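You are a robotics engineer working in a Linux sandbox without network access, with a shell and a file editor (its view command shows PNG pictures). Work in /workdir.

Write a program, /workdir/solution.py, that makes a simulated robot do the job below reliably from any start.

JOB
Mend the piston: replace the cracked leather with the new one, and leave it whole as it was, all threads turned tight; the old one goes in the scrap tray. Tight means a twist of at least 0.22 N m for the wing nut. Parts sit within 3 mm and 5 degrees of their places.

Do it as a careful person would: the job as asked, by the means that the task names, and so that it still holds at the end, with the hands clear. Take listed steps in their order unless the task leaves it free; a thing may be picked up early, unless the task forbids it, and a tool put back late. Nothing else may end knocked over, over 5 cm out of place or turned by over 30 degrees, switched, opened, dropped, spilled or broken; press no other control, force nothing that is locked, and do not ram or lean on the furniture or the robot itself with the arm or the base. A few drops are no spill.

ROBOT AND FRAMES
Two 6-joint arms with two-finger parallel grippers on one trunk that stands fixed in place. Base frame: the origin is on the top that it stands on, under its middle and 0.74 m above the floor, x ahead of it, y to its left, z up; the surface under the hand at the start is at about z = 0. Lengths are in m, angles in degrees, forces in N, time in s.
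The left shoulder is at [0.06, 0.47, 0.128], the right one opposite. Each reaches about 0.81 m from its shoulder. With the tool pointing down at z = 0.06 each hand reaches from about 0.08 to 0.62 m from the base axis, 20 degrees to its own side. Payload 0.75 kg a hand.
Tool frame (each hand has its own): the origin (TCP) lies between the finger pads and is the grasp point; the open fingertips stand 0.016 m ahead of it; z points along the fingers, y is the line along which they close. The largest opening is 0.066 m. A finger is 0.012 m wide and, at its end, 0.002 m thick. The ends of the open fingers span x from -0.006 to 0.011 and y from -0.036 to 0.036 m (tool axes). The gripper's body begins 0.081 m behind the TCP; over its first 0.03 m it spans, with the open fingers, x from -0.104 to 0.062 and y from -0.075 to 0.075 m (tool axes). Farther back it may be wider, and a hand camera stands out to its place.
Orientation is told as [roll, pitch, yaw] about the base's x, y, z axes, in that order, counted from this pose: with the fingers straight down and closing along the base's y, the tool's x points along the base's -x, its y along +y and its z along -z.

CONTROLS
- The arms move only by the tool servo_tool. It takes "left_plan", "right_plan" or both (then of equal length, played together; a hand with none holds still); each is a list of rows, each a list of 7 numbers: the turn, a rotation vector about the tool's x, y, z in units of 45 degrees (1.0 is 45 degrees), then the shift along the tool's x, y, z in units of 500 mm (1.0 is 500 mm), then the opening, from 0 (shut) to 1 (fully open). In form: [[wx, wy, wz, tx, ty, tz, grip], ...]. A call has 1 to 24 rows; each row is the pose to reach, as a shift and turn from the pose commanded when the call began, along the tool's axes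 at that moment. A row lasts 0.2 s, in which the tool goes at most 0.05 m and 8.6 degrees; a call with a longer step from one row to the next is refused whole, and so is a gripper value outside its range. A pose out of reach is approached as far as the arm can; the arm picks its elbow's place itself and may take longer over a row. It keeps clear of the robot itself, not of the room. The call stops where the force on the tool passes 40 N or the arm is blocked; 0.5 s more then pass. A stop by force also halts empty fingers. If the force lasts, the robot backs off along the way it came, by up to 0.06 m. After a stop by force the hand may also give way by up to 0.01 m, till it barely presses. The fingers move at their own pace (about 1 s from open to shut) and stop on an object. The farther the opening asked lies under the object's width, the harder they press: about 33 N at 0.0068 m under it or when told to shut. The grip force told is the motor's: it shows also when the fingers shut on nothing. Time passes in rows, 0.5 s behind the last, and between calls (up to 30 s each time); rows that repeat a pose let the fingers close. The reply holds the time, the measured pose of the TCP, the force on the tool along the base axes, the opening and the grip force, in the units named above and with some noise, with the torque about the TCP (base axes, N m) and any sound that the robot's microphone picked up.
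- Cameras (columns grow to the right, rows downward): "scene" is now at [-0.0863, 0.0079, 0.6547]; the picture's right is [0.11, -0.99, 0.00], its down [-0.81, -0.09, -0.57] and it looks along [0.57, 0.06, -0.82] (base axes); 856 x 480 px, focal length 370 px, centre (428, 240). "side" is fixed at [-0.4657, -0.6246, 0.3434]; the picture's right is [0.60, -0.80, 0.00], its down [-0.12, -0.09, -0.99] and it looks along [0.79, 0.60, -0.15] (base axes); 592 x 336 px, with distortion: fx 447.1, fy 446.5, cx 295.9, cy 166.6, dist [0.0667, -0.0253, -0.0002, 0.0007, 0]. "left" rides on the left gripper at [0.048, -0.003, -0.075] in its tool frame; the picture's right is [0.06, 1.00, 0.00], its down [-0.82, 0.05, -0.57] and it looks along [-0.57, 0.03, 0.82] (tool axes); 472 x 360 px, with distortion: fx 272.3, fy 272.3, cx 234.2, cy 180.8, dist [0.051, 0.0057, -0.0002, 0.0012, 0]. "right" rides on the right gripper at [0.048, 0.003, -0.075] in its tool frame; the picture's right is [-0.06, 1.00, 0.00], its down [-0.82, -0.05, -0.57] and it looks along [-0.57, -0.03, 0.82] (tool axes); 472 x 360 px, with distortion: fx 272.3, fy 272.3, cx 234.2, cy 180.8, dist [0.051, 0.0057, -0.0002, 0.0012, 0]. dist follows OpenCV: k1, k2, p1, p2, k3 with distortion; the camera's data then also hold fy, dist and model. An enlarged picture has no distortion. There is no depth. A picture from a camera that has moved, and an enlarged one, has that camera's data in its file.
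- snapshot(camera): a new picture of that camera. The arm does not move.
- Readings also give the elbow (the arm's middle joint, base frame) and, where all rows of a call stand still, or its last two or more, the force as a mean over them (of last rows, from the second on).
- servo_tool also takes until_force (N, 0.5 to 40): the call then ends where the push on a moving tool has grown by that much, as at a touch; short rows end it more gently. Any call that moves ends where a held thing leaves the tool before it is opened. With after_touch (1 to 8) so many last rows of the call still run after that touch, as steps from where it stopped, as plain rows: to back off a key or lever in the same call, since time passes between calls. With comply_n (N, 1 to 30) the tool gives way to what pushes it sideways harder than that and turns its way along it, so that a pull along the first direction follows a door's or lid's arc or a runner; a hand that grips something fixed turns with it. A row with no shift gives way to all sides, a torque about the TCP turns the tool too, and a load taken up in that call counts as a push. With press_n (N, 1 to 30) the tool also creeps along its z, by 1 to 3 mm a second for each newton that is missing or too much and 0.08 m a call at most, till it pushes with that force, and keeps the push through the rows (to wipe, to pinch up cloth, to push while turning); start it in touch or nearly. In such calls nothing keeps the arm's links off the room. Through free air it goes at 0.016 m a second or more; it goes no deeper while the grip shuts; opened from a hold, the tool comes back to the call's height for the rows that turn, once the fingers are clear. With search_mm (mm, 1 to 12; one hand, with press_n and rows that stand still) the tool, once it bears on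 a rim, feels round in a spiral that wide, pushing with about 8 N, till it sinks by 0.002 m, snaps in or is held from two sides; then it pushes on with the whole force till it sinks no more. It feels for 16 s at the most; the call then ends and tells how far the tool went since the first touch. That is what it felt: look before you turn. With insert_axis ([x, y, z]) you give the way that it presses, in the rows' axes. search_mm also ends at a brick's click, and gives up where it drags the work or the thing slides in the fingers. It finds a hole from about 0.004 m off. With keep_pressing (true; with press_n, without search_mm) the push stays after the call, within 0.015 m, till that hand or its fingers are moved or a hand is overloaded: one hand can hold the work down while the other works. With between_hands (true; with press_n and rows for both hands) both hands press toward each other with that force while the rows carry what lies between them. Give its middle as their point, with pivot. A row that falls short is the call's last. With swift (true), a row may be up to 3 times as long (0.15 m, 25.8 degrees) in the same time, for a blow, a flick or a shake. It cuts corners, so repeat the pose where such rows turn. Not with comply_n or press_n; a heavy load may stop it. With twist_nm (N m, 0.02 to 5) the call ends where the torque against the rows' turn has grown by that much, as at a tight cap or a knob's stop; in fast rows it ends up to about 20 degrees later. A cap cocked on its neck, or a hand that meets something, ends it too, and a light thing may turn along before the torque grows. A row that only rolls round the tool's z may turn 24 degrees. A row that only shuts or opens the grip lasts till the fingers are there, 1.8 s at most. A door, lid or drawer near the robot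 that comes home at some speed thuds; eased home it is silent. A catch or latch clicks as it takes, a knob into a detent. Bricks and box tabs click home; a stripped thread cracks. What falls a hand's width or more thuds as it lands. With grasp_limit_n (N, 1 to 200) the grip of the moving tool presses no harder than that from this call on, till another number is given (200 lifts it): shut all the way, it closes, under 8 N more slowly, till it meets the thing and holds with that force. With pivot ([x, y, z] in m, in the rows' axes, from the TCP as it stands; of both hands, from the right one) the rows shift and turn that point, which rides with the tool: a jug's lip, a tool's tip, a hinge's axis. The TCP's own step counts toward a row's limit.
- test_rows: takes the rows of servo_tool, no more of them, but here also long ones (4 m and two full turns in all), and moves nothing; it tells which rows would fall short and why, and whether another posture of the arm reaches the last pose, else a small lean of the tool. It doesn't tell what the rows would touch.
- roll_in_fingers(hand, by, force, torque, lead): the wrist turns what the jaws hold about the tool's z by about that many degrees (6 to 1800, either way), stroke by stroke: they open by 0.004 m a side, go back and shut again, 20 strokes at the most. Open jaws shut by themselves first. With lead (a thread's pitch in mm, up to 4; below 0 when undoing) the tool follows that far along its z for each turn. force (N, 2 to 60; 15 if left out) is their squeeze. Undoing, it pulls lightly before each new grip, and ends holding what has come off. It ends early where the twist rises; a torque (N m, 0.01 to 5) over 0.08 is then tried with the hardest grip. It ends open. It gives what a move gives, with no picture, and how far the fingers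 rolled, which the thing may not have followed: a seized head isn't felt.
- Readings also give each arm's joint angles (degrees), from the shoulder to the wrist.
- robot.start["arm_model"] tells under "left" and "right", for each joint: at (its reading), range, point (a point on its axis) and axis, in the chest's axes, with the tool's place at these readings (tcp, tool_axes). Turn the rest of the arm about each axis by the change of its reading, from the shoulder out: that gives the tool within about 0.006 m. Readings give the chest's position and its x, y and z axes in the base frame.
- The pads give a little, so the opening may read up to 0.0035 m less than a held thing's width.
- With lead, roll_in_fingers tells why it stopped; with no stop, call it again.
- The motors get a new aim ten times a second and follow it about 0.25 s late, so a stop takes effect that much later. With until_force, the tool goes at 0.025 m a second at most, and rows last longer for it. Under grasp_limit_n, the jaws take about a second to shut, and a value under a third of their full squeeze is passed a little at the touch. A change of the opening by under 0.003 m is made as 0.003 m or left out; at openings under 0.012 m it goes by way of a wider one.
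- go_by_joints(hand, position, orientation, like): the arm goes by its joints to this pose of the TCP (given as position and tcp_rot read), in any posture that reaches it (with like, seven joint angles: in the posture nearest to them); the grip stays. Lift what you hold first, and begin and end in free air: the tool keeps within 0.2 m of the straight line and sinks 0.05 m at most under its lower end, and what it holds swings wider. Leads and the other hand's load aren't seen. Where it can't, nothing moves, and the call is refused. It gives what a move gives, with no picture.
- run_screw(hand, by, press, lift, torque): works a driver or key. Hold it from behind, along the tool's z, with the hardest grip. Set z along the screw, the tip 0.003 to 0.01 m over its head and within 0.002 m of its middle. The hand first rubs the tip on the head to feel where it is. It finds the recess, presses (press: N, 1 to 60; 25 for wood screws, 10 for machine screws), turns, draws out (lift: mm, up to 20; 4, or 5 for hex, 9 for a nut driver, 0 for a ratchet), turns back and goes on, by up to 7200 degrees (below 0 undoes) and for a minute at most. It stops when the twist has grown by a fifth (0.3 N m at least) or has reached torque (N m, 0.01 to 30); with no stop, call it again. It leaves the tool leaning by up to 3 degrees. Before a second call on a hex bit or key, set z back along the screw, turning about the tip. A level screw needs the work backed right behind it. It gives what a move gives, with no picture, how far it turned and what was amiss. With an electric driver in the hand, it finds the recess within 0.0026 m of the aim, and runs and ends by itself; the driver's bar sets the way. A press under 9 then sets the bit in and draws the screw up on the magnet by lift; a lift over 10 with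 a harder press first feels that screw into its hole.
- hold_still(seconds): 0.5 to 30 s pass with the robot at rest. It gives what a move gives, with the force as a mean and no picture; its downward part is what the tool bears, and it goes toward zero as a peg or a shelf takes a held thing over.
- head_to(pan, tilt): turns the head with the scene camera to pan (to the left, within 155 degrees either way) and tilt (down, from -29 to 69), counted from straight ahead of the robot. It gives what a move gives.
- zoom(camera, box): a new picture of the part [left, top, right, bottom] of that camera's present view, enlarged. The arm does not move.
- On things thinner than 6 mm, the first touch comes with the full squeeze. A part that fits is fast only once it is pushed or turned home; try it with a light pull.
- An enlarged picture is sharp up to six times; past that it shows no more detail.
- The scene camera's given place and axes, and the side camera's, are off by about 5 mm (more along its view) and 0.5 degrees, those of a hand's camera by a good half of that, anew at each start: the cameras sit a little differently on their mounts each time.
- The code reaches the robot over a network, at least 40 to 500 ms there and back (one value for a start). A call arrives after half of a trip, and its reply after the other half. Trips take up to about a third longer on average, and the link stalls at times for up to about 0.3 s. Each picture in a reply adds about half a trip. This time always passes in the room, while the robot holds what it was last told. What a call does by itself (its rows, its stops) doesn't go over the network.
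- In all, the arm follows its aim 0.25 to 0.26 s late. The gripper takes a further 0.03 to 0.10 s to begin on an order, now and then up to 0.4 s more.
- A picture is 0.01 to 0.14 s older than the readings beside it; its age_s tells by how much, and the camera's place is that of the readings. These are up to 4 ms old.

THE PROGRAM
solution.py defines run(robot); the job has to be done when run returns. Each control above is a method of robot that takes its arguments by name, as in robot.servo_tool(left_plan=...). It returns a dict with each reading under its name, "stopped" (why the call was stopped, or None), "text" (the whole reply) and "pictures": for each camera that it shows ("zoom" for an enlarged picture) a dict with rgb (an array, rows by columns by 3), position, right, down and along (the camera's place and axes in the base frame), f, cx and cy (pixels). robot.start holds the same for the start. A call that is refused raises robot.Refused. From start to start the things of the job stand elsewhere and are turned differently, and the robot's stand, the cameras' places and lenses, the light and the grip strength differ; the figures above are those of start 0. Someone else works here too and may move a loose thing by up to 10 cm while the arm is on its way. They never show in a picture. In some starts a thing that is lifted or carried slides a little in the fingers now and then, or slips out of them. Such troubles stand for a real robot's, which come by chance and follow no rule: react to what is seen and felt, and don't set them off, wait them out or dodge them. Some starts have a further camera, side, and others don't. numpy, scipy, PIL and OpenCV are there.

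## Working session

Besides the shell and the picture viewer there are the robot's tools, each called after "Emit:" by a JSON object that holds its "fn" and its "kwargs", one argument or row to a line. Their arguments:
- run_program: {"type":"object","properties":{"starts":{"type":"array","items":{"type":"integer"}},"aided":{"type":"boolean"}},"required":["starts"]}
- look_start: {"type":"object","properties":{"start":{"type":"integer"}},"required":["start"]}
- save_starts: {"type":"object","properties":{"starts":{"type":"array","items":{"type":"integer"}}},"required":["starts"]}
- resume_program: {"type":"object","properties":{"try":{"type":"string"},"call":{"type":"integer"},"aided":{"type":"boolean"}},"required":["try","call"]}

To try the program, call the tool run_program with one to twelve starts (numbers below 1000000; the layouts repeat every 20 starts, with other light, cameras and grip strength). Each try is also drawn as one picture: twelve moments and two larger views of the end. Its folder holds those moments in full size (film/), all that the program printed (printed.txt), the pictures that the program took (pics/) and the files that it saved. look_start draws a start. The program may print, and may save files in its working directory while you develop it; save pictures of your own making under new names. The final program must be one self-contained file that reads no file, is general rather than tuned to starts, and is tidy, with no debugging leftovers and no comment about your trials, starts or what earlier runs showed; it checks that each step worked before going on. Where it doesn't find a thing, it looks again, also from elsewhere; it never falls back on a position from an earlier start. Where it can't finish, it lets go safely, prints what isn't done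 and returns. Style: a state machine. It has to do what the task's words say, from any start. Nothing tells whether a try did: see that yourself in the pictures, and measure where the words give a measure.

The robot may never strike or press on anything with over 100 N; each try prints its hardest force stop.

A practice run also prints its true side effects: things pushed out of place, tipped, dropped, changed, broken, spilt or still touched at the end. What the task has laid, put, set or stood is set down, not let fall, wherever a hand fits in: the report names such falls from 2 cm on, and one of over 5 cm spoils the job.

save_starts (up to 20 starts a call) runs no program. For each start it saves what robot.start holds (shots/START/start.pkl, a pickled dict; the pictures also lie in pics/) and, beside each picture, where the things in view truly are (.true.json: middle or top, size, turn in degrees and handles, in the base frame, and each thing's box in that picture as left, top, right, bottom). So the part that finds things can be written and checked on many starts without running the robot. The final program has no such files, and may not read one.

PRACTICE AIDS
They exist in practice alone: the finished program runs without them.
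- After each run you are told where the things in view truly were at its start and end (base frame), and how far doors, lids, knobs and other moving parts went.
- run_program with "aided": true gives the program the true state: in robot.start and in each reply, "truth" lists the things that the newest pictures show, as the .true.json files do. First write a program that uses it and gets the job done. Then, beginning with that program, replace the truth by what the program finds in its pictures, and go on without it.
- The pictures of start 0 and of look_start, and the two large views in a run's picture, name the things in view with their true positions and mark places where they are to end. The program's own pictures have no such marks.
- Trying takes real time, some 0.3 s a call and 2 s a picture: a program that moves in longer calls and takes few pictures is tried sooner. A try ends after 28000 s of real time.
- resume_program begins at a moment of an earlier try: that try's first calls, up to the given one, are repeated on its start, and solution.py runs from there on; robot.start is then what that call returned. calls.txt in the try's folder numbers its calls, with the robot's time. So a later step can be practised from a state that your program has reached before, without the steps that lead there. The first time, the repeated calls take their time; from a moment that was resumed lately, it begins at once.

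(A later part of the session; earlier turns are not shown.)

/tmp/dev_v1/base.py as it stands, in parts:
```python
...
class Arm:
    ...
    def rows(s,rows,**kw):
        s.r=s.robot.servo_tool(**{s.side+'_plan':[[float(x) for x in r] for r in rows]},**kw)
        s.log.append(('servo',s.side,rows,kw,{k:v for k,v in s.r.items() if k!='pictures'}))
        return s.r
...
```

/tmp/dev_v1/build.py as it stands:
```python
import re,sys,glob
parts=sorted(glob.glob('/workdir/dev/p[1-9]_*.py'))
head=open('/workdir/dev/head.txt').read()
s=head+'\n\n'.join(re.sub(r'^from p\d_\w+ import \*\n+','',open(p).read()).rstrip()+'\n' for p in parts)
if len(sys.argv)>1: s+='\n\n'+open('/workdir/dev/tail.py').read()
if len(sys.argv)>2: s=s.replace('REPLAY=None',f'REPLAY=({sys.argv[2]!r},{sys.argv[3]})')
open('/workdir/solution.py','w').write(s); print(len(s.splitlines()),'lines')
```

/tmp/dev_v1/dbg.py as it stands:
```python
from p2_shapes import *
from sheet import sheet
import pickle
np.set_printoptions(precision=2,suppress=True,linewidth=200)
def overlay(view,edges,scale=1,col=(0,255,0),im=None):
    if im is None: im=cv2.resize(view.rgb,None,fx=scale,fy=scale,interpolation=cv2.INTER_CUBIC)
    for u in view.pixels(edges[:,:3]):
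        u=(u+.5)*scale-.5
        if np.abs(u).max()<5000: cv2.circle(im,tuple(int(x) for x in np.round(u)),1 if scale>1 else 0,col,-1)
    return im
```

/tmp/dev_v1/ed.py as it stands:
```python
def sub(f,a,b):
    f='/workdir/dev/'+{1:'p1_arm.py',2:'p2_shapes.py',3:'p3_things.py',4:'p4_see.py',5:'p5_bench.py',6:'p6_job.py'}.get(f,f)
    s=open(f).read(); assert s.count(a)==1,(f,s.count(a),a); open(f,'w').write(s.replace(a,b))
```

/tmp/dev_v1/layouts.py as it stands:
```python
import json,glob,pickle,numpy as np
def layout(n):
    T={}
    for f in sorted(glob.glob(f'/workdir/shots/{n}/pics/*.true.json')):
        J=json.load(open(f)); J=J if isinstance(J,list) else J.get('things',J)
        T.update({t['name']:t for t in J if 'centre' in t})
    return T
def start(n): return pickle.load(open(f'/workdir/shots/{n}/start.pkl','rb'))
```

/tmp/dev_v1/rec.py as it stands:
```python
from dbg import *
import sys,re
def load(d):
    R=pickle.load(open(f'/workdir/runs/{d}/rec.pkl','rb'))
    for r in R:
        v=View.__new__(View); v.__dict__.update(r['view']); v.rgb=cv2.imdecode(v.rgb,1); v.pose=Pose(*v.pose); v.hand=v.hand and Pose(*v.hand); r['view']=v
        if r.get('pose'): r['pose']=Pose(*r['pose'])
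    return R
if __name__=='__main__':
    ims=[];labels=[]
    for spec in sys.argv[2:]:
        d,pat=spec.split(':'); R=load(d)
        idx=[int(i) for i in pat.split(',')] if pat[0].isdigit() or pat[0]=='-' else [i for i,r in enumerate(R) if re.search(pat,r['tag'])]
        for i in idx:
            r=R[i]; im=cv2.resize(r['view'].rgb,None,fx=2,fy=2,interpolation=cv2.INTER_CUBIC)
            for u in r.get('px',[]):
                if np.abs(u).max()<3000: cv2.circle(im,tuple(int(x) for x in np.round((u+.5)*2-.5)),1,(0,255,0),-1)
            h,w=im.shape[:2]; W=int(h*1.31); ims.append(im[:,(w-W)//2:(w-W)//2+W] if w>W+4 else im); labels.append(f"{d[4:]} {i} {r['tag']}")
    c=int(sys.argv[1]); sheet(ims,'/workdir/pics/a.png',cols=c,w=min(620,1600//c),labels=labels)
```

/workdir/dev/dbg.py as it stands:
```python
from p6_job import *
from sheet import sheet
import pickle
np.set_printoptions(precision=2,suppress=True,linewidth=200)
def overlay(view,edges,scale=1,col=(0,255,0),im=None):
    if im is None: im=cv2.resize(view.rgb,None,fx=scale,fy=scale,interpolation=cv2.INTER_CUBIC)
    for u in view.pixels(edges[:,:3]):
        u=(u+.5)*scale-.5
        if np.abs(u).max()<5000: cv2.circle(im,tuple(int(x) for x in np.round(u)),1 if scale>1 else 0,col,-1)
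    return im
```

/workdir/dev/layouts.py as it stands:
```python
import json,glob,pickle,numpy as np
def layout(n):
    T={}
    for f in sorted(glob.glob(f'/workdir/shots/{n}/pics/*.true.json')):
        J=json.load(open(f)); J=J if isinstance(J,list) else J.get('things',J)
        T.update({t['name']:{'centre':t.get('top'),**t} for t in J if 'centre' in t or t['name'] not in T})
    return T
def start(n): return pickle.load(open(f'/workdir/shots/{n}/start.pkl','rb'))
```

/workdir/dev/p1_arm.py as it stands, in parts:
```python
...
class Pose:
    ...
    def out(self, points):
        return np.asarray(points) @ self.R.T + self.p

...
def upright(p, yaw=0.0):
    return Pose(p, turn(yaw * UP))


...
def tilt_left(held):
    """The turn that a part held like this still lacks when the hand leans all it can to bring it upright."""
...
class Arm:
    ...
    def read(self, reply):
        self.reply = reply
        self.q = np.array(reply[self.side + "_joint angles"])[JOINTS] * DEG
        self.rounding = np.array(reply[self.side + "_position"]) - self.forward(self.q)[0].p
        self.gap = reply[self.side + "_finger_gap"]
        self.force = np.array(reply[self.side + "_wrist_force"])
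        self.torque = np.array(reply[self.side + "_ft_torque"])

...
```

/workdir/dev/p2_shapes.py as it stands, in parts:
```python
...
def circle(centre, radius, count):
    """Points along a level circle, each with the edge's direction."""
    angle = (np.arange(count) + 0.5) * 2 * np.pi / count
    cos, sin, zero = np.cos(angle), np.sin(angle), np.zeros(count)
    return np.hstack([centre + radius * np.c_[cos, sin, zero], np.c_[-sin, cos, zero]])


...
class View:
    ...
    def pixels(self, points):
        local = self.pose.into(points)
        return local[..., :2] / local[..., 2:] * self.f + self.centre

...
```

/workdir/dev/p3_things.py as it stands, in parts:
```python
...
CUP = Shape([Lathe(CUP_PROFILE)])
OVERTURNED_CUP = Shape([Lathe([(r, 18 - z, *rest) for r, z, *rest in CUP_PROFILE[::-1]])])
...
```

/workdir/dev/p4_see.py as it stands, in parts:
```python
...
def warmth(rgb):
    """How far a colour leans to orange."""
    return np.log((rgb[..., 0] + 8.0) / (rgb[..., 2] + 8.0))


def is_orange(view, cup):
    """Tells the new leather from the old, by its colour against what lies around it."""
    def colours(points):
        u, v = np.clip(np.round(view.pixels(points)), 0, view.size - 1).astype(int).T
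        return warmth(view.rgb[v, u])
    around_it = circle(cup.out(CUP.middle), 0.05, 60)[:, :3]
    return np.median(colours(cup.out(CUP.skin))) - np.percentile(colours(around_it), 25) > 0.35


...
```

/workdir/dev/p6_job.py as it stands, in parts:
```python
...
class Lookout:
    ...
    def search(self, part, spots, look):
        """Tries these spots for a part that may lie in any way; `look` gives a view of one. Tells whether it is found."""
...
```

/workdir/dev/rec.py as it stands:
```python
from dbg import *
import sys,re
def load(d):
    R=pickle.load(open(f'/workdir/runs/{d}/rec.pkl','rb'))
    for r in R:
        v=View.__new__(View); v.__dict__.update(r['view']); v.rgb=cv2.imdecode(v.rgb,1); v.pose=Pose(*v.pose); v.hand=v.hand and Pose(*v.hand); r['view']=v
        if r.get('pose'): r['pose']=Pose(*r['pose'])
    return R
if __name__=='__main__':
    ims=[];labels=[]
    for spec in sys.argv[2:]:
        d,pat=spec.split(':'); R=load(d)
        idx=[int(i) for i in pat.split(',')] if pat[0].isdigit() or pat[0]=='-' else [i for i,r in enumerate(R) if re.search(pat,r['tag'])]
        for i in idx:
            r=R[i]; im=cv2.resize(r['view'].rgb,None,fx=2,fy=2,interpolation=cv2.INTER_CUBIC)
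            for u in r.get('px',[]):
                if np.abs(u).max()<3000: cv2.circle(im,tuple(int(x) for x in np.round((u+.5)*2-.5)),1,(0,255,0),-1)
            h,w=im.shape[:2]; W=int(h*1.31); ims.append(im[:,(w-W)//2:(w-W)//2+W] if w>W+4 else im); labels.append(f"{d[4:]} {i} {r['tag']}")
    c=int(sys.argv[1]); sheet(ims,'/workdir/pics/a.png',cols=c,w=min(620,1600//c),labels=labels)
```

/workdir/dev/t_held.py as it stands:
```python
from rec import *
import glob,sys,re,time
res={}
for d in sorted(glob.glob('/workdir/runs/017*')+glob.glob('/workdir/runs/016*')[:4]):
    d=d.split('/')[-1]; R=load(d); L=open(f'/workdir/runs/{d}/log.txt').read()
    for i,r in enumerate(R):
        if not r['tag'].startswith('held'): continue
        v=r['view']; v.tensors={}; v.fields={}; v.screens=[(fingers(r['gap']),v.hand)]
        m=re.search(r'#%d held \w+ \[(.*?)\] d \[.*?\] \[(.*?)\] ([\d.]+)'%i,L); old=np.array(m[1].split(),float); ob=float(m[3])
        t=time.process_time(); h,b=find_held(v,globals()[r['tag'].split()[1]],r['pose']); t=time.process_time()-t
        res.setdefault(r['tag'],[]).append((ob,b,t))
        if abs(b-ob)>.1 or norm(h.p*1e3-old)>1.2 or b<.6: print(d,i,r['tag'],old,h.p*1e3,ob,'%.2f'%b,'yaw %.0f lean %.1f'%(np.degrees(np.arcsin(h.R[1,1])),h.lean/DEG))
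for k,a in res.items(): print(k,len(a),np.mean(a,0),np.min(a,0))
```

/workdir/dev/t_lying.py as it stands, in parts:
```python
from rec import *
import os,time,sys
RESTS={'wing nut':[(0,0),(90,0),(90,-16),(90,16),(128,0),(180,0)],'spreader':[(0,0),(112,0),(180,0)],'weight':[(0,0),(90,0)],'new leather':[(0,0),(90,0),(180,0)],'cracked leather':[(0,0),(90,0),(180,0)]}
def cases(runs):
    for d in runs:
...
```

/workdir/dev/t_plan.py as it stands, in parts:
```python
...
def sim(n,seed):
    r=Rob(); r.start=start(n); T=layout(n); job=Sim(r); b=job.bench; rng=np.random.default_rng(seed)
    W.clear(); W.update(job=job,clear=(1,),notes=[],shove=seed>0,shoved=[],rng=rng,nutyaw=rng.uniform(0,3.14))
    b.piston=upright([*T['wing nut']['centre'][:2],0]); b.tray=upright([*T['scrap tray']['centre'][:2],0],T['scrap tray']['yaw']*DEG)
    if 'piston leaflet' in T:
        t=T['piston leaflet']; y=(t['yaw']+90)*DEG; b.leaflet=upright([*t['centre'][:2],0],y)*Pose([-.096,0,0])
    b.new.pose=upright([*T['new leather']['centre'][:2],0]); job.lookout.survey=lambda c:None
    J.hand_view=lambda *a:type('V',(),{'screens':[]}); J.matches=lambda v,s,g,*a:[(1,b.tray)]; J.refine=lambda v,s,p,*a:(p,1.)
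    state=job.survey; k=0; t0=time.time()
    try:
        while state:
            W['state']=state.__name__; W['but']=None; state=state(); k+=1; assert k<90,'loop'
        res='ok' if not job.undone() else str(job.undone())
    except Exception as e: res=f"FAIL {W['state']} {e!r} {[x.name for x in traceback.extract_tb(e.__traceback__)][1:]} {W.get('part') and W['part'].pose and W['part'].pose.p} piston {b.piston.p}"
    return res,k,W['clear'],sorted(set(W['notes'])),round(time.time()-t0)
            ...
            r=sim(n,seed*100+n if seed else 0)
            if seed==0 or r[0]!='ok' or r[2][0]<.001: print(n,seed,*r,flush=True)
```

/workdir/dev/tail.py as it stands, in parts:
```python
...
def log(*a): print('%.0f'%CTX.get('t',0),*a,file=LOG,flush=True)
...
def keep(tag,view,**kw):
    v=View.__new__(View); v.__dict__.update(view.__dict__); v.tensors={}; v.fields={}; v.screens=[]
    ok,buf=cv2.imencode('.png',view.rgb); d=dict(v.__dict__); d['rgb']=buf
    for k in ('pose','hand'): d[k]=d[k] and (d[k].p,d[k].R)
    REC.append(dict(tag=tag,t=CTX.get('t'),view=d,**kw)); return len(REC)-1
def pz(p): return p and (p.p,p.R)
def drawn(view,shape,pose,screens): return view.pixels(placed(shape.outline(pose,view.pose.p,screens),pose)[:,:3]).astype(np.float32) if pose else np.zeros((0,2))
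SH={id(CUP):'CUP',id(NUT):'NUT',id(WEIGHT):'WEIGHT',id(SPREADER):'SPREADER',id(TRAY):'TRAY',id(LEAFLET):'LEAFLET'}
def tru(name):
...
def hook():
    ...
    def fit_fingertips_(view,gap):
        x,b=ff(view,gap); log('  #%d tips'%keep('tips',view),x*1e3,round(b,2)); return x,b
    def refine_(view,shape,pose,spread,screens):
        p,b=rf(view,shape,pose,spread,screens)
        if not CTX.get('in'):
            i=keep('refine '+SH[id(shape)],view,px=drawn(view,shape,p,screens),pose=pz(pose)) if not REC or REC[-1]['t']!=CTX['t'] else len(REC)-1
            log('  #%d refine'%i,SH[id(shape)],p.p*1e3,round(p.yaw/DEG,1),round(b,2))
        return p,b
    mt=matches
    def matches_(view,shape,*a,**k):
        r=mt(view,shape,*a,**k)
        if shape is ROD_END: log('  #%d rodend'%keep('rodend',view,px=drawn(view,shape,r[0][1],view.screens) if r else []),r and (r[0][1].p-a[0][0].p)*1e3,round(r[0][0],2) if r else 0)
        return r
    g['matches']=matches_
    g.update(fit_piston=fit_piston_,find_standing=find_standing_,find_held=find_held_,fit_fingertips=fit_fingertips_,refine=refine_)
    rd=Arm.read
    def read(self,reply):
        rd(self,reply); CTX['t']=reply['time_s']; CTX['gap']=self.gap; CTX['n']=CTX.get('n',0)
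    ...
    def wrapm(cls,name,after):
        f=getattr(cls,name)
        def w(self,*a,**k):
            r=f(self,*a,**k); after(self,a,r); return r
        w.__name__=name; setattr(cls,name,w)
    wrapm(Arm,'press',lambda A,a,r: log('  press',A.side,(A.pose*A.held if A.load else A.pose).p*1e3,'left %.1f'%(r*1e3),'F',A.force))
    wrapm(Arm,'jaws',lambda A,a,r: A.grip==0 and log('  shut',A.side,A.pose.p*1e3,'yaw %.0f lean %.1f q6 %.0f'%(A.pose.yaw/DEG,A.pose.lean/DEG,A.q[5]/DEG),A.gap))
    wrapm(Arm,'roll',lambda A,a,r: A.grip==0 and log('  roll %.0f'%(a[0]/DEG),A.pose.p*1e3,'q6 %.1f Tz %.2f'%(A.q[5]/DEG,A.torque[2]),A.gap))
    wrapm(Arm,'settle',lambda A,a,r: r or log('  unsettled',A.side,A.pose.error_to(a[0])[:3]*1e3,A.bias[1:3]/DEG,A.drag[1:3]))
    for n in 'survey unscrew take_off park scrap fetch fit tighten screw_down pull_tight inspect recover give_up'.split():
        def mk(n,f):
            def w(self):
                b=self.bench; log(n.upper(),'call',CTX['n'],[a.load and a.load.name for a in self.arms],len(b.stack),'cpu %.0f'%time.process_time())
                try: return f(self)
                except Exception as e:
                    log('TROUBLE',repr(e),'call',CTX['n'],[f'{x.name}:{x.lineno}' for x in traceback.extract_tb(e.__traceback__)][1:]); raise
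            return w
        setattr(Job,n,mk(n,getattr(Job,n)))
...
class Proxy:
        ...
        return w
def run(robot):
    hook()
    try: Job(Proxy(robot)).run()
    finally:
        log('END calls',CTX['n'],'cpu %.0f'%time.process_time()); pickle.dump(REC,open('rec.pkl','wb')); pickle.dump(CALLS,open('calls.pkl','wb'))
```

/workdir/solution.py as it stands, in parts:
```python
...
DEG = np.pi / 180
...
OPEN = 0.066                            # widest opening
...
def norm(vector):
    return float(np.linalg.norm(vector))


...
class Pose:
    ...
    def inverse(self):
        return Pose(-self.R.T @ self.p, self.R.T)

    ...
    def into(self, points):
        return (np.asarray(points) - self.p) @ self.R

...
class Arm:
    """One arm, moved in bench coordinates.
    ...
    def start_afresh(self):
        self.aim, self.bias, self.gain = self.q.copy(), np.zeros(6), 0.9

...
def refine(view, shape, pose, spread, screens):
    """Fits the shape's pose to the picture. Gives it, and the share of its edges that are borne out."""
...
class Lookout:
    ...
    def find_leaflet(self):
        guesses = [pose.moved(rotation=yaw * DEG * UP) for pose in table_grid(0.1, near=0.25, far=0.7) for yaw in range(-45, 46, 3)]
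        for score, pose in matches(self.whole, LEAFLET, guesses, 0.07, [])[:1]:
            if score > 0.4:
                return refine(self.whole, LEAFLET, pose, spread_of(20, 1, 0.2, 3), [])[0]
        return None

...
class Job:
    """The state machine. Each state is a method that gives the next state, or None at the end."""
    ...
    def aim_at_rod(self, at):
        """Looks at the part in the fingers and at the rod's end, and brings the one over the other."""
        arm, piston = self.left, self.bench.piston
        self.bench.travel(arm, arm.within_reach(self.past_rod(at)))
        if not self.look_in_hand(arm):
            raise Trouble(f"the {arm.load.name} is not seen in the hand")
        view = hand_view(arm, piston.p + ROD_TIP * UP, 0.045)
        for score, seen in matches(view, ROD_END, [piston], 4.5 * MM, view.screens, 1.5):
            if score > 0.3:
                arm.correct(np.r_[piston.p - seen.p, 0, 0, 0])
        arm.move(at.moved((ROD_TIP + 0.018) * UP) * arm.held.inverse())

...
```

```bash
cd /workdir/dev; sed -i 's/job.lookout.survey=lambda c:None/job.lookout.survey=lambda c:[]/' t_plan.py; (timeout 550 python3 t_plan.py "range(20)" "range(0,3)" > /tmp/plan.txt 2>&1 &); timeout 550 python3 t_held.py 2>&1 | tail -30; cat /tmp/plan.txt | cut -c1-200
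```

```text
016_start10 29 held CUP [-0.5 -0.1 19.8] [-1.12 -0.09 20.48] 0.63 0.78 yaw -59 lean 0.6
016_start10 30 held CUP [-0.7 -0.1 20. ] [-1.12 -0.1  20.51] 0.65 0.77 yaw -57 lean 0.6
016_start13 21 held CUP [-3.7  0.4 21.7] [-3.99  0.34 22.26] 0.61 0.79 yaw 88 lean 2.9
016_start13 32 held CUP [ 0.6  0.2 20.1] [ 0.23  0.16 20.62] 0.67 0.80 yaw -65 lean 4.0
016_start13 46 held CUP [-0.2  0.2 20.8] [ 0.17  0.19 20.38] 0.81 0.68 yaw 27 lean 0.7
016_start13 47 held CUP [ 0.2  0.2 20.4] [-0.08  0.22 20.69] 0.73 0.86 yaw 27 lean 0.9
016_start6 41 held CUP [-0.2 -0.  20.9] [-0.45  0.02 21.21] 0.67 0.78 yaw 14 lean 0.5
017_start20 35 held CUP [ 0.6  0.1 19.8] [ 0.65  0.14 19.78] 0.67 0.80 yaw 83 lean 0.6
017_start20 46 held CUP [ 1.3 -0.5 17.9] [-0.18 -0.04 19.91] 0.51 0.70 yaw -15 lean 0.2
017_start21 16 held NUT [-0.2 -0.1 17.8] [ 0.06 -0.07 17.88] 0.5 0.80 yaw 38 lean 0.8
017_start21 17 held NUT [ 0.1 -0.1 17.8] [ 0.07 -0.08 17.9 ] 0.51 0.82 yaw 38 lean 0.7
017_start21 18 held NUT [-0.2 -0.1 17.8] [-0.04 -0.02 17.92] 0.49 0.86 yaw 38 lean 0.9
017_start21 28 held CUP [ 1.7 -0.  19.8] [ 1.4  -0.05 20.23] 0.68 0.82 yaw 87 lean 0.6
017_start23 50 held CUP [ 0.3 -0.1 21.4] [ 0.22 -0.03 21.41] 0.77 0.87 yaw 40 lean 0.5
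017_start24 9 held NUT [-0.2  0.  19.5] [-0.22  0.02 20.01] 0.54 0.77 yaw 12 lean 0.5
017_start24 10 held NUT [-0.3 -0.1 19.7] [-0.16  0.01 19.89] 0.51 0.77 yaw 12 lean 0.5
017_start24 11 held NUT [-0.5 -0.1 20. ] [-0.25 -0.01 19.92] 0.56 0.82 yaw 12 lean 0.4
017_start25 41 held CUP [ 1.  -0.  20.8] [ 1.16 -0.2  20.3 ] 0.47 0.73 yaw 88 lean 1.1
017_start25 42 held CUP [ 1.4 -0.1 20.1] [ 1.05 -0.09 20.57] 0.66 0.79 yaw 88 lean 0.7
017_start26 42 held CUP [ 1.   0.1 19.7] [ 0.43  0.13 20.44] 0.61 0.80 yaw 13 lean 1.0
017_start29 29 held CUP [-0.3 -0.1 20.2] [-0.47 -0.07 20.4 ] 0.76 0.88 yaw 75 lean 0.6
017_start29 41 held CUP [-0.2 -0.1 20.5] [-0.5  -0.05 21.02] 0.63 0.82 yaw 75 lean 0.4
017_start30 32 held CUP [ 1.2  0.9 19.3] [ 0.86 -0.03 20.89] 0.53 0.65 yaw -62 lean 0.4
017_start31 48 held CUP [ 1.4  0.  20.3] [ 1.27  0.03 20.44] 0.52 0.74 yaw 58 lean 0.6
held NUT 82 [0.74 0.77 0.83] [0.49 0.62 0.74]
held WEIGHT 82 [0.83 0.83 0.37] [0.75 0.75 0.33]
held SPREADER 83 [0.86 0.86 0.49] [0.76 0.76 0.44]
held CUP 131 [0.74 0.77 0.71] [0.47 0.65 0.62]
0 0 FAIL fit Trouble('the left hand cannot reach [0.27  0.05  0.159]') ['fit', 'aim_at_rod', 'move'] None piston [0.27 0.05 0.  ] 25 (0.0157, 'park', 'left', array([0.289, 0.071, 0.155])) [] 3
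1 0 FAIL fit Trouble('the left hand cannot reach [0.32  0.05  0.159]') ['fit', 'aim_at_rod', 'move'] None piston [0.32 0.05 0.  ] 25 (0.016, 'park', 'left', array([0.286, 0.036, 0.157])) [] 3
2 0 FAIL fit Trouble('the left hand cannot reach [0.32  0.1   0.159]') ['fit', 'aim_at_rod', 'move'] None piston [0.32 0.1  0.  ] 25 (0.0157, 'park', 'left', array([0.297, 0.085, 0.157])) [] 3
3 0 FAIL fit Trouble('the left hand cannot reach [0.32  0.05  0.159]') ['fit', 'aim_at_rod', 'move'] None piston [0.32 0.05 0.  ] 25 (0.0157, 'park', 'left', array([0.3  , 0.068, 0.155])) [] 3
4 0 FAIL fit Trouble('the left hand cannot reach [0.27  0.    0.159]') ['fit', 'aim_at_rod', 'move'] None piston [0.27 0.   0.  ] 25 (0.0166, 'scrap', 'right', array([ 0.295, -0.211,  0.021])) [] 3
5 0 FAIL fit Trouble('the left hand cannot reach [0.32  0.    0.159]') ['fit', 'aim_at_rod', 'move'] None piston [0.32 0.   0.  ] 25 (0.0157, 'park', 'left', array([0.286, 0.   , 0.157])) [] 3
6 0 FAIL fit Trouble('the left hand cannot reach [0.17  0.15  0.169]') ['fit', 'aim_at_rod', 'move'] None piston [0.17 0.15 0.  ] 33 (0.0135, 'fetch', 'left', array([0.267, 0.035, 0.034])) ['sprl:16']
7 0 FAIL fit Trouble('the left hand cannot reach [0.22  0.    0.159]') ['fit', 'aim_at_rod', 'move'] None piston [0.22 0.   0.  ] 25 (0.0166, 'scrap', 'right', array([ 0.232, -0.163,  0.021])) [] 5
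8 0 FAIL fit Trouble('the left hand cannot reach [0.27  0.15  0.159]') ['fit', 'aim_at_rod', 'move'] None piston [0.27 0.15 0.  ] 25 (0.0157, 'park', 'left', array([0.27 , 0.123, 0.157])) [] 2
9 0 FAIL fit Trouble('the left hand cannot reach [0.27  0.    0.159]') ['fit', 'aim_at_rod', 'move'] None piston [0.27 0.   0.  ] 25 (0.0166, 'scrap', 'right', array([ 0.339, -0.283,  0.021])) [] 2
10 0 FAIL fit Trouble('the left hand cannot reach [0.27  0.1   0.159]') ['fit', 'aim_at_rod', 'move'] None piston [0.27 0.1  0.  ] 25 (0.0151, 'fetch', 'left', array([0.22 , 0.089, 0.139])) [] 3
11 0 FAIL fit Trouble('the left hand cannot reach [0.32  0.05  0.159]') ['fit', 'aim_at_rod', 'move'] None piston [0.32 0.05 0.  ] 25 (0.016, 'park', 'left', array([0.297, 0.046, 0.157])) [] 3
12 0 FAIL fit Trouble('the left hand cannot reach [0.22  0.15  0.159]') ['fit', 'aim_at_rod', 'move'] None piston [0.22 0.15 0.  ] 25 (0.0157, 'fetch', 'left', array([0.273, 0.162, 0.125])) [] 3
13 0 FAIL fit Trouble('the left hand cannot reach [0.32  0.05  0.159]') ['fit', 'aim_at_rod', 'move'] None piston [0.32 0.05 0.  ] 29 (0.016, 'park', 'left', array([0.297, 0.046, 0.157])) ['newl:11'] 
14 0 FAIL fit Trouble('the left hand cannot reach [0.27  0.    0.159]') ['fit', 'aim_at_rod', 'move'] None piston [0.27 0.   0.  ] 25 (0.0166, 'scrap', 'right', array([ 0.224, -0.244,  0.021])) [] 3
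15 0 FAIL fit Trouble('the left hand cannot reach [0.32  0.15  0.169]') ['fit', 'aim_at_rod', 'move'] None piston [0.32 0.15 0.  ] 25 (0.0184, 'fit', 'left', array([0.332, 0.175, 0.159])) [] 2
16 0 FAIL fit Trouble('the left hand cannot reach [0.22  0.05  0.159]') ['fit', 'aim_at_rod', 'move'] None piston [0.22 0.05 0.  ] 25 (0.0145, 'fetch', 'left', array([0.151, 0.032, 0.097])) [] 3
17 0 FAIL fit Trouble('the left hand cannot reach [0.27  0.    0.159]') ['fit', 'aim_at_rod', 'move'] None piston [0.27 0.   0.  ] 25 (0.0158, 'park', 'left', array([0.18 , 0.045, 0.029])) [] 5
18 0 FAIL fit Trouble('the left hand cannot reach [0.27  0.    0.159]') ['fit', 'aim_at_rod', 'move'] None piston [0.27 0.   0.  ] 25 (0.0159, 'park', 'left', array([ 0.233, -0.02 ,  0.155])) [] 3
19 0 FAIL fit Trouble('the left hand cannot reach [0.32  0.05  0.159]') ['fit', 'aim_at_rod', 'move'] None piston [0.32 0.05 0.  ] 25 (0.016, 'park', 'left', array([0.286, 0.04 , 0.157])) [] 3
0 1 FAIL fit Trouble('the left hand cannot reach [0.27  0.05  0.159]') ['fit', 'aim_at_rod', 'move'] None piston [0.27 0.05 0.  ] 25 (0.0157, 'park', 'left', array([0.289, 0.071, 0.155])) ['crar:9'] 3
1 1 FAIL fit Trouble('the left hand cannot reach [0.32  0.05  0.159]') ['fit', 'aim_at_rod', 'move'] None piston [0.32 0.05 0.  ] 25 (0.016, 'park', 'left', array([0.286, 0.036, 0.157])) [] 3
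2 1 FAIL fit Trouble('the left hand cannot reach [0.32  0.1   0.159]') ['fit', 'aim_at_rod', 'move'] None piston [0.32 0.1  0.  ] 25 (0.0015, 'fetch', 'left', array([0.225, 0.159, 0.031])) [] 3
3 1 FAIL fit Trouble('the left hand cannot reach [0.32  0.05  0.159]') ['fit', 'aim_at_rod', 'move'] None piston [0.32 0.05 0.  ] 25 (0.0157, 'park', 'left', array([0.3  , 0.068, 0.155])) [] 3
4 1 FAIL fit Trouble('the left hand cannot reach [0.27  0.    0.159]') ['fit', 'aim_at_rod', 'move'] None piston [0.27 0.   0.  ] 25 (0.0166, 'scrap', 'right', array([ 0.295, -0.211,  0.021])) [] 2
5 1 FAIL fit Trouble('the left hand cannot reach [0.32  0.    0.159]') ['fit', 'aim_at_rod', 'move'] None piston [0.32 0.   0.  ] 25 (0.0125, 'fetch', 'left', array([0.39 , 0.121, 0.028])) [] 3
6 1 FAIL fit Trouble('the left hand cannot reach [0.17  0.15  0.169]') ['fit', 'aim_at_rod', 'move'] None piston [0.17 0.15 0.  ] 33 (0.0002, 'park', 'right', array([0.09 , 0.105, 0.027])) ['sprl:2'] 
7 1 FAIL fit Trouble('the left hand cannot reach [0.22  0.    0.159]') ['fit', 'aim_at_rod', 'move'] None piston [0.22 0.   0.  ] 25 (0.0166, 'scrap', 'right', array([ 0.232, -0.163,  0.021])) [] 5
8 1 FAIL fit Trouble('the left hand cannot reach [0.27  0.15  0.159]') ['fit', 'aim_at_rod', 'move'] None piston [0.27 0.15 0.  ] 25 (0.0157, 'park', 'left', array([0.27 , 0.123, 0.157])) [] 2
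9 1 FAIL fit Trouble('the left hand cannot reach [ 0.27  -0.     0.159]') ['fit', 'aim_at_rod', 'move'] None piston [0.27 0.   0.  ] 25 (0.008, 'fetch', 'left', array([0.438, 0.066, 0.026])) [] 3
10 1 FAIL fit Trouble('the left hand cannot reach [0.27  0.1   0.159]') ['fit', 'aim_at_rod', 'move'] None piston [0.27 0.1  0.  ] 25 (0.0151, 'fetch', 'left', array([0.22 , 0.089, 0.139])) [] 3
11 1 FAIL fit Trouble('the left hand cannot reach [0.32  0.05  0.159]') ['fit', 'aim_at_rod', 'move'] None piston [0.32 0.05 0.  ] 25 (0.0082, 'fetch', 'right', array([0.223, 0.094, 0.028])) ['crar:9'
12 1 FAIL fit Trouble('the left hand cannot reach [0.22  0.15  0.159]') ['fit', 'aim_at_rod', 'move'] None piston [0.22 0.15 0.  ] 25 (0.0039, 'fetch', 'right', array([ 0.217, -0.017,  0.043])) [] 3
13 1 FAIL fit Trouble('the left hand cannot reach [0.32  0.05  0.159]') ['fit', 'aim_at_rod', 'move'] None piston [0.32 0.05 0.  ] 29 (0.015, 'fetch', 'left', array([0.286, 0.029, 0.151])) ['newl:9'] 
14 1 FAIL fit Trouble('the left hand cannot reach [0.27  0.    0.159]') ['fit', 'aim_at_rod', 'move'] None piston [0.27 0.   0.  ] 25 (0.0012, 'fetch', 'right', array([ 0.197, -0.02 ,  0.033])) ['crar
15 1 FAIL fit Trouble('the left hand cannot reach [0.32  0.15  0.169]') ['fit', 'aim_at_rod', 'move'] None piston [0.32 0.15 0.  ] 25 (0.0148, 'fetch', 'left', array([0.28 , 0.259, 0.031])) [] 3
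16 1 FAIL fit Trouble('the left hand cannot reach [0.22  0.05  0.159]') ['fit', 'aim_at_rod', 'move'] None piston [0.22 0.05 0.  ] 25 (0.0145, 'fetch', 'left', array([0.151, 0.032, 0.097])) [] 3
17 1 FAIL fit Trouble('the left hand cannot reach [0.27  0.    0.159]') ['fit', 'aim_at_rod', 'move'] None piston [0.27 0.   0.  ] 29 (0.0107, 'fetch', 'right', array([0.214, 0.111, 0.022])) ['crar:9'
18 1 FAIL fit Trouble('the left hand cannot reach [0.27  0.    0.159]') ['fit', 'aim_at_rod', 'move'] None piston [0.27 0.   0.  ] 29 (0.0159, 'park', 'left', array([ 0.233, -0.02 ,  0.155])) ['newl:9
19 1 FAIL fit Trouble('the left hand cannot reach [0.32  0.05  0.159]') ['fit', 'aim_at_rod', 'move'] None piston [0.32 0.05 0.  ] 25 (0.016, 'park', 'left', array([0.286, 0.04 , 0.157])) [] 3
0 2 FAIL fit Trouble('the left hand cannot reach [0.27  0.05  0.159]') ['fit', 'aim_at_rod', 'move'] None piston [0.27 0.05 0.  ] 25 (0.0157, 'park', 'left', array([0.289, 0.071, 0.155])) [] 3
1 2 FAIL fit Trouble('the left hand cannot reach [0.32  0.05  0.159]') ['fit', 'aim_at_rod', 'move'] None piston [0.32 0.05 0.  ] 25 (0.0061, 'fetch', 'left', array([0.299, 0.144, 0.03 ])) [] 3
2 2 FAIL fit Trouble('the left hand cannot reach [0.32  0.1   0.159]') ['fit', 'aim_at_rod', 'move'] None piston [0.32 0.1  0.  ] 25 (0.0157, 'park', 'left', array([0.297, 0.085, 0.157])) ['crar:9'] 3
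3 2 FAIL fit Trouble('the left hand cannot reach [0.32  0.05  0.159]') ['fit', 'aim_at_rod', 'move'] None piston [0.32 0.05 0.  ] 25 (0.0157, 'park', 'left', array([0.3  , 0.068, 0.155])) ['crar:9'] 3
4 2 FAIL fit Trouble('the left hand cannot reach [0.27  0.    0.159]') ['fit', 'aim_at_rod', 'move'] None piston [0.27 0.   0.  ] 25 (0.0034, 'fetch', 'right', array([ 0.197, -0.044,  0.031])) ['crar:
5 2 FAIL fit Trouble('the left hand cannot reach [ 0.32  -0.     0.159]') ['fit', 'aim_at_rod', 'move'] None piston [0.32 0.   0.  ] 25 (0.0152, 'fetch', 'right', array([0.193, 0.089, 0.027])) [] 3
6 2 FAIL fit Trouble('the left hand cannot reach [0.17  0.15  0.169]') ['fit', 'aim_at_rod', 'move'] None piston [0.17 0.15 0.  ] 33 (0.0002, 'park', 'right', array([0.09 , 0.105, 0.027])) ['sprl:2', 
7 2 FAIL fit Trouble('the left hand cannot reach [0.22  0.    0.159]') ['fit', 'aim_at_rod', 'move'] None piston [0.22 0.   0.  ] 25 (0.0044, 'fetch', 'left', array([0.131, 0.178, 0.032])) [] 6
8 2 FAIL fit Trouble('the left hand cannot reach [0.27  0.15  0.159]') ['fit', 'aim_at_rod', 'move'] None piston [0.27 0.15 0.  ] 25 (0.0157, 'park', 'left', array([0.27 , 0.123, 0.157])) [] 3
9 2 FAIL fit Trouble('the left hand cannot reach [ 0.27  -0.     0.159]') ['fit', 'aim_at_rod', 'move'] None piston [0.27 0.   0.  ] 25 (0.0126, 'fetch', 'left', array([0.427, 0.096, 0.026])) ['crar:9
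10 2 FAIL fit Trouble('the left hand cannot reach [0.27  0.1   0.159]') ['fit', 'aim_at_rod', 'move'] None piston [0.27 0.1  0.  ] 25 (0.0151, 'fetch', 'left', array([0.22 , 0.089, 0.139])) [] 3
11 2 FAIL fit Trouble('the left hand cannot reach [0.32  0.05  0.159]') ['fit', 'aim_at_rod', 'move'] None piston [0.32 0.05 0.  ] 25 (0.016, 'park', 'left', array([0.297, 0.046, 0.157])) [] 3
12 2 FAIL fit Trouble('the left hand cannot reach [0.22  0.15  0.159]') ['fit', 'aim_at_rod', 'move'] None piston [0.22 0.15 0.  ] 25 (0.0159, 'park', 'left', array([0.25 , 0.146, 0.167])) [] 3
13 2 FAIL fit Trouble('the left hand cannot reach [0.32  0.05  0.159]') ['fit', 'aim_at_rod', 'move'] None piston [0.32 0.05 0.  ] 29 (0.016, 'park', 'left', array([0.297, 0.046, 0.157])) ['newl:11'] 
14 2 FAIL fit Trouble('the left hand cannot reach [0.27  0.    0.159]') ['fit', 'aim_at_rod', 'move'] None piston [0.27 0.   0.  ] 29 (0.0057, 'fetch', 'left', array([0.195, 0.019, 0.03 ])) ['newl:9']
15 2 FAIL fit Trouble('the left hand cannot reach [0.32  0.15  0.169]') ['fit', 'aim_at_rod', 'move'] None piston [0.32 0.15 0.  ] 29 (0.0143, 'park', 'left', array([0.053, 0.113, 0.183])) ['sprl:16']
16 2 FAIL fit Trouble('the left hand cannot reach [0.22  0.05  0.159]') ['fit', 'aim_at_rod', 'move'] None piston [0.22 0.05 0.  ] 25 (0.0145, 'fetch', 'left', array([0.151, 0.032, 0.097])) [] 3
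17 2 FAIL fit Trouble('the left hand cannot reach [ 0.27  -0.     0.159]') ['fit', 'aim_at_rod', 'move'] None piston [0.27 0.   0.  ] 25 (0.0016, 'fetch', 'right', array([0.199, 0.009, 0.029])) ['crar
18 2 FAIL fit Trouble('the left hand cannot reach [0.27  0.    0.159]') ['fit', 'aim_at_rod', 'move'] None piston [0.27 0.   0.  ] 25 (0.0159, 'park', 'left', array([ 0.233, -0.02 ,  0.155])) [] 3
19 2 FAIL fit Trouble('the left hand cannot reach [0.32  0.05  0.159]') ['fit', 'aim_at_rod', 'move'] None piston [0.32 0.05 0.  ] 25 (0.016, 'park', 'left', array([0.286, 0.04 , 0.157])) [] 3
```

```bash
cd /workdir/dev; sed -i 's/J.matches=lambda v,s,g,\*a:\[(1,b.tray)\]/J.matches=lambda v,s,g,*a:[(1,b.piston if s is ROD_END else b.tray)]/; s/if seed==0 or r\[0\]/if r[0]/' t_plan.py; (timeout 550 python3 t_plan.py "range(20)" "range(0,3)" > /tmp/plan.txt 2>&1 &); timeout 550 python3 t_scene.py 2>&1 | cut -c1-170| tail -22; sleep 120; cat /tmp/plan.txt | cut -c1-200 | head -20
```

```text
0 cup 0.73 [7.48 1.66] [0.41] True tray 1 0.89 0.96 [8.83 1.05] leaf 0.71 [-9.01  5.67] 0 1.1 1.9
1 cup 0.75 [4.64 1.68] [0.49] True tray 1 0.79 0.84 [-3.98  1.01] leaf 0.55 [-14.35 -13.64] -2 1.0 1.9
2 cup 0.79 [-7.79  2.15] [0.48] True tray 1 0.86 0.9 [-13.03   3.93] leaf 0.49 [-43.55  -3.72] -2 1.1 1.7
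3 cup 0.74 [-1.35  5.65] [0.42] True tray 1 0.84 0.88 [-7.68  1.38] leaf 0.58 [0.32 1.87] -1 1.0 1.7
4 cup 0.74 [5.61 8.95] [0.4] True tray 1 0.86 0.93 [5.11 4.09] leaf 0.45 [10.17  4.04] 0 1.0 1.8
5 cup 0.66 [ 5.52 -4.45] [0.44] True tray 1 0.82 0.93 [ 0.07 -6.27] leaf 0.57 [ 0.39 -0.3 ] 1 1.2 2.0
6 cup 0.75 [ 1.9 -4.3] [0.56] True tray 1 0.86 0.92 [0.18 0.71] leaf 0.67 [0.89 4.1 ] 0 1.1 1.6
7 cup 0.72 [ 0.46 -3.48] [0.42] True tray 1 0.86 0.9 [-3.33  1.38] leaf 0.5 [-8.3  -1.35] 1 1.2 1.9
8 cup 0.63 [-1.95 -4.24] [0.4] True tray 1 0.83 0.89 [-6.5  -0.59] leaf 0.83 [nan nan] -72 1.2 1.9
9 cup 0.59 [5.32 2.83] [0.45] True tray 1 0.84 0.87 [-3.97  9.38] leaf 0.57 [-13.22  -2.53] -5 1.1 2.0
10 cup 0.73 [ 7.99 -7.27] [0.46] True tray 1 0.84 0.94 [ 8.5  -4.82] leaf 0.55 [12.75 -4.63] 2 1.1 1.6
11 cup 0.7 [ 6.92 -7.21] [0.39] True tray 1 0.91 0.94 [ 2.76 -4.83] leaf 0.66 [-21.24   0.27] 1 1.1 1.9
12 cup 0.78 [5.44 1.66] [0.44] True tray 1 0.85 0.91 [6.44 2.2 ] leaf 0.69 [-16.91  -2.03] 1 1.2 1.8
13 cup 0.73 [-8.55  4.02] [0.51] True tray 1 0.86 0.91 [-6.82  2.7 ] leaf 0.63 [-27.34  -0.72] -4 1.1 1.8
14 cup 0.75 [-4.72  3.95] [0.43] True tray 1 0.8 0.89 [-1.81  3.  ] leaf 0.49 [-19.61   1.62] -6 1.0 1.8
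15 cup 0.76 [-2.84  0.44] [0.47] True tray 1 0.85 0.92 [-1.11  2.33] leaf 0.8 [-30.79  -1.05] 5 1.0 1.8
16 cup 0.77 [-2.38 -8.7 ] [0.45] True tray 1 0.87 0.93 [-6.48 -5.18] leaf 0.54 [-35.14 -16.6 ] 2 1.1 1.7
17 cup 0.79 [-1.71  0.47] [0.43] True tray 1 0.86 0.83 [-2.9   4.67] leaf 0.43 [-5.18  3.38] 1 1.0 1.5
18 cup 0.73 [4.04 4.51] [0.41] True tray 1 0.88 0.92 [-0.13  7.31] leaf 0.52 [ 1.89 -6.36] 1 1.1 1.6
19 cup 0.71 [3.82 0.76] [0.45] True tray 1 0.83 0.91 [1.94 0.62] leaf 0.63 [-17.74  16.35] 0 1.1 1.7
```

```bash
cd /workdir/dev; cat /tmp/plan.txt | cut -c1-200 | head; cat rec.py | head -30; cat > t_orange.py <<'EOF'
from rec import *
import glob,re
def val(view,cup):
    def colours(points):
        u, v = np.clip(np.round(view.pixels(points)), 0, view.size - 1).astype(int).T
        return warmth(view.rgb[v, u])
    around_it = circle(cup.out(CUP.middle), 0.05, 60)[:, :3]
    return np.median(colours(cup.out(CUP.skin))) - np.percentile(colours(around_it), 25)
vals=[]
for d in sorted(glob.glob('/workdir/runs/017*')+glob.glob('/workdir/runs/018*')):
    d=d.split('/')[-1]; R=load(d); L=open(f'/workdir/runs/{d}/log.txt').read(); row=[]
    for i,r in enumerate(R):
        if r['tag']!='stand CUP' or r['view'].hand: continue
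        m=re.search(r'#%d stand CUP scene \[(.*?)\] \[.*?\] \S+ ([\d.]+)'%i,L)
        if m and float(m[2])>.5: row.append(round(float(val(r['view'],upright(np.array(m[1].split(),float)*1e-3))),2))
    print(d[9:],row); vals+=row
EOF
python3 t_orange.py
```

```text
from dbg import *
import sys,re
def load(d):
    R=pickle.load(open(f'/workdir/runs/{d}/rec.pkl','rb'))
    for r in R:
        v=View.__new__(View); v.__dict__.update(r['view']); v.rgb=cv2.imdecode(v.rgb,1); v.pose=Pose(*v.pose); v.hand=v.hand and Pose(*v.hand); r['view']=v
        if r.get('pose'): r['pose']=Pose(*r['pose'])
    return R
if __name__=='__main__':
    ims=[];labels=[]
    for spec in sys.argv[2:]:
        d,pat=spec.split(':'); R=load(d)
        idx=[int(i) for i in pat.split(',')] if pat[0].isdigit() or pat[0]=='-' else [i for i,r in enumerate(R) if re.search(pat,r['tag'])]
        for i in idx:
            r=R[i]; im=cv2.resize(r['view'].rgb,None,fx=2,fy=2,interpolation=cv2.INTER_CUBIC)
            for u in r.get('px',[]):
                if np.abs(u).max()<3000: cv2.circle(im,tuple(int(x) for x in np.round((u+.5)*2-.5)),1,(0,255,0),-1)
            h,w=im.shape[:2]; W=int(h*1.31); ims.append(im[:,(w-W)//2:(w-W)//2+W] if w>W+4 else im); labels.append(f"{d[4:]} {i} {r['tag']}")
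    c=int(sys.argv[1]); sheet(ims,'/workdir/pics/a.png',cols=c,w=min(620,1600//c),labels=labels)
20 [0.65, 0.64, 0.64, -0.58, 0.64, -0.6]
21 [0.65, 0.65, -0.56, 0.66, -0.58, -0.57]
22 [0.7, -0.46, 0.71, -0.47]
23 [0.7, -0.57, 0.69, -0.57, 0.68, -0.57]
24 [0.65, -0.61, 0.66, -0.62, -0.63]
25 [0.65, -0.64, 0.65, -0.65]
26 [0.69, -0.54, 0.69, -0.56, -0.56, -0.57]
27 [0.65, -0.51, 0.66, -0.53]
28 [0.72, -0.62, 0.72, -0.61]
29 [0.63, -0.66, 0.63, -0.67]
30 [0.67, -0.64, 0.67, -0.64, -0.64]
31 [0.69, 0.68, -0.66, 0.69, -0.66]
32 [0.68, -0.48, 0.68, -0.47, -0.47]
33 [0.52, 0.53, 0.52, 0.51, 0.52, 0.52, 0.52, 0.52, 0.52, 0.52, 0.52, 0.52, 0.52, 0.52, 0.51]
34 [0.65, -0.65, 0.65, -0.65]
35 [0.68, -0.63, 0.69, -0.63]
36 [0.68, -0.71, 0.68, -0.72]
37 [0.7, -0.65, 0.71, -0.64, -0.64, -0.63, -0.63, -0.63, -0.64, -0.65, -0.63, -0.65, -0.65, -0.64, -0.65, -0.64, -0.65]
38 [0.69, -0.61, 0.68, -0.59]
39 [0.61, 0.6, 0.61, 0.6, -0.68, 0.61, -0.68]
40 [0.65, -0.54, 0.65, -0.57]
41 [0.63, -0.54, 0.62, -0.55]
42 [0.66, -0.47, 0.67, -0.47]
43 [0.71, 0.71, 0.05, -0.52, 0.71, -0.53]
```

```bash
cd /workdir/dev; cat > _e.py <<'EOF'
from ed import sub
sub(4,'colours(around_it), 25) > 0.35','colours(around_it), 25) > 0.28')
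sub(6,'''            if score > 0.4:
                return refine(self.whole''','''            if score > 0.3:
                return refine(self.whole''')
s=open('tail.py').read()
s=s.replace("SH={id(CUP):'CUP',","SH={id(CUP):'CUP',id(OVERTURNED_CUP):'OVERTURNED_CUP',")
s=s.replace("    mt=matches\n","""    fl=find_lying
    def find_lying_(view,shape,guesses,reach,screens,*a):
        CTX['in']=1; t0=time.process_time(); p,b=fl(view,shape,guesses,reach,screens,*a); CTX['in']=0
        i=keep('lying '+SH[id(shape)],view,px=drawn(view,shape,p,screens),pose=pz(guesses[0]))
        log('  #%d lying'%i,SH[id(shape)],'hand' if view.hand else 'scene',guesses[0].p*1e3,p and p.out(shape.middle)*1e3,p and 'tilt %.0f yaw %.0f'%(np.arccos(p.R[2,2].clip(-1,1))/DEG,np.arctan2(p.R[1,2],p.R[0,2])/DEG),round(b,2),'%.0fs'%(time.process_time()-t0)); return p,b
    g['find_lying']=find_lying_
    mt=matches
""")
s=s.replace("    for n in 'survey","""    wrapm(Bench,'stance_to_right',lambda B,a,r: log('  right',a[0].side,r and 'lean %.0f span %.1f open %.0f pinch %.0f left %.0f merit %.0f'%(np.arctan2(-r.hand.R[2,0],-r.hand.R[2,2])/DEG,r.span*1e3,r.opening*1e3,a[2].into(r.hand.out([.0025,0,.01]))[2]*1e3,norm(tilt_left(r.hand.inverse()*a[2]))/DEG,r.merit*1e3)))
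    for n in 'survey""")
s=s.replace("""    try: Job(Proxy(robot)).run()""","""    job=Job(Proxy(robot))
    if DROPS: forced(job)
    try: job.run()""")
s=s.replace("def run(robot):","""DROPS=None
def forced(job):
    rng=np.random.default_rng(int(1e4*abs(job.left.q).sum()+1e3*job.left.force.sum())%100000+DROPS.get('seed',0)); left=dict(DROPS); sv=Arm.servo
    def servo(arm,rows,aim,**o):
        part=arm.load
        if part and left.get(part.name,0)>0 and len(rows)>9 and norm(rows[-1][3:5])>.1 and rng.random()<DROPS['p']:
            left[part.name]-=1; k=int(rng.integers(1,len(rows)-6)); rows=rows[:k+2]
            for r in rows[k:]: r[6]=min(1,(arm.span+.008)/OPEN)
            log('DROP',part.name,k,'call',CTX['n']+1); sv(arm,rows,aim,**o); arm.reply['stopped']='forced'; arm.start_afresh(); return 'forced'
        return sv(arm,rows,aim,**o)
    Arm.servo=servo
def run(robot):""")
open('tail.py','w').write(s)
b=open('build.py').read()
b=b.replace("open('/workdir/solution.py','w')","import os\nif os.environ.get('DROPS'): s=s.replace('DROPS=None','DROPS='+os.environ['DROPS'])\nopen('/workdir/solution.py','w')")
open('build.py','w').write(b)
EOF
python3 _e.py; DROPS="{'wing nut':1,'p':1}" python3 build.py d; cat summ.py lg.py
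```

```text
1920 lines
import sys,re,glob,collections
for d in sorted(sum([glob.glob(f'/workdir/runs/{a}*') for a in sys.argv[1:]],[]),key=lambda d:(d.split('_start')[0],int(d.split('_start')[1]))):
    L=open(d+'/log.txt').read().split('\n'); M=collections.defaultdict(list); best={}
    for l in L:
        m=re.search(r'#(\d+) (piston wide|piston|held \w+|stand \w+ \w+|refine \w+|tips|rodend).* ([\d.]+)$',l)
        if m: k=(m[2],m[1]); best[k]=max(best.get(k,0),float(m[3]))
    for (k,i),v in best.items():
        k=k.replace('refine ','').replace('stand ','').replace('piston','P').replace('held ','h'); k=re.sub(r'(\w)[A-Z]+ (h|s)\w+',r'\2\1',k)
        M[k[:2] if k[0]=='h' and len(k)==2 else ('in'+k[1] if k[0]=='h' else k[:4])].append((v,i))
    low=' '.join(f'{k}:{min(v)[0]}#{min(v)[1]}' for k,v in sorted(M.items()) if min(v)[0]<.62 and not(k[0]=='s' and min(v)[0]<.42))
    T=[re.search(r"\(.(.*?).\) call",l)[1][:28] for l in L if 'TROUBLE' in l]
    tz=[float(l.split()[-2]) for l in L if 'Tz' in l]
    print(d.split('/')[-1].replace('_start','/'),low,'| uns',sum('unsettled' in l for l in L),'F',sum('!F' in l for l in L),'stop',[l.split()[0] for l in L if 'passed its' in l or 'blocked' in l],'Tz',tz[-2:],T or '')
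import sys,re
d=sys.argv[1]; a,b=(float(x) for x in sys.argv[2:4]); skip=sys.argv[4] if len(sys.argv)>4 else 'refine (TRAY|LEAF)|scene'
for l in open(f'/workdir/runs/{d}/log.txt'):
    if a<=float(l.split()[0])<=b and not re.search(skip,l): print(re.sub(r' +',' ',l.rstrip())[:190].replace('[ ','[').replace(' ]',']'))
```

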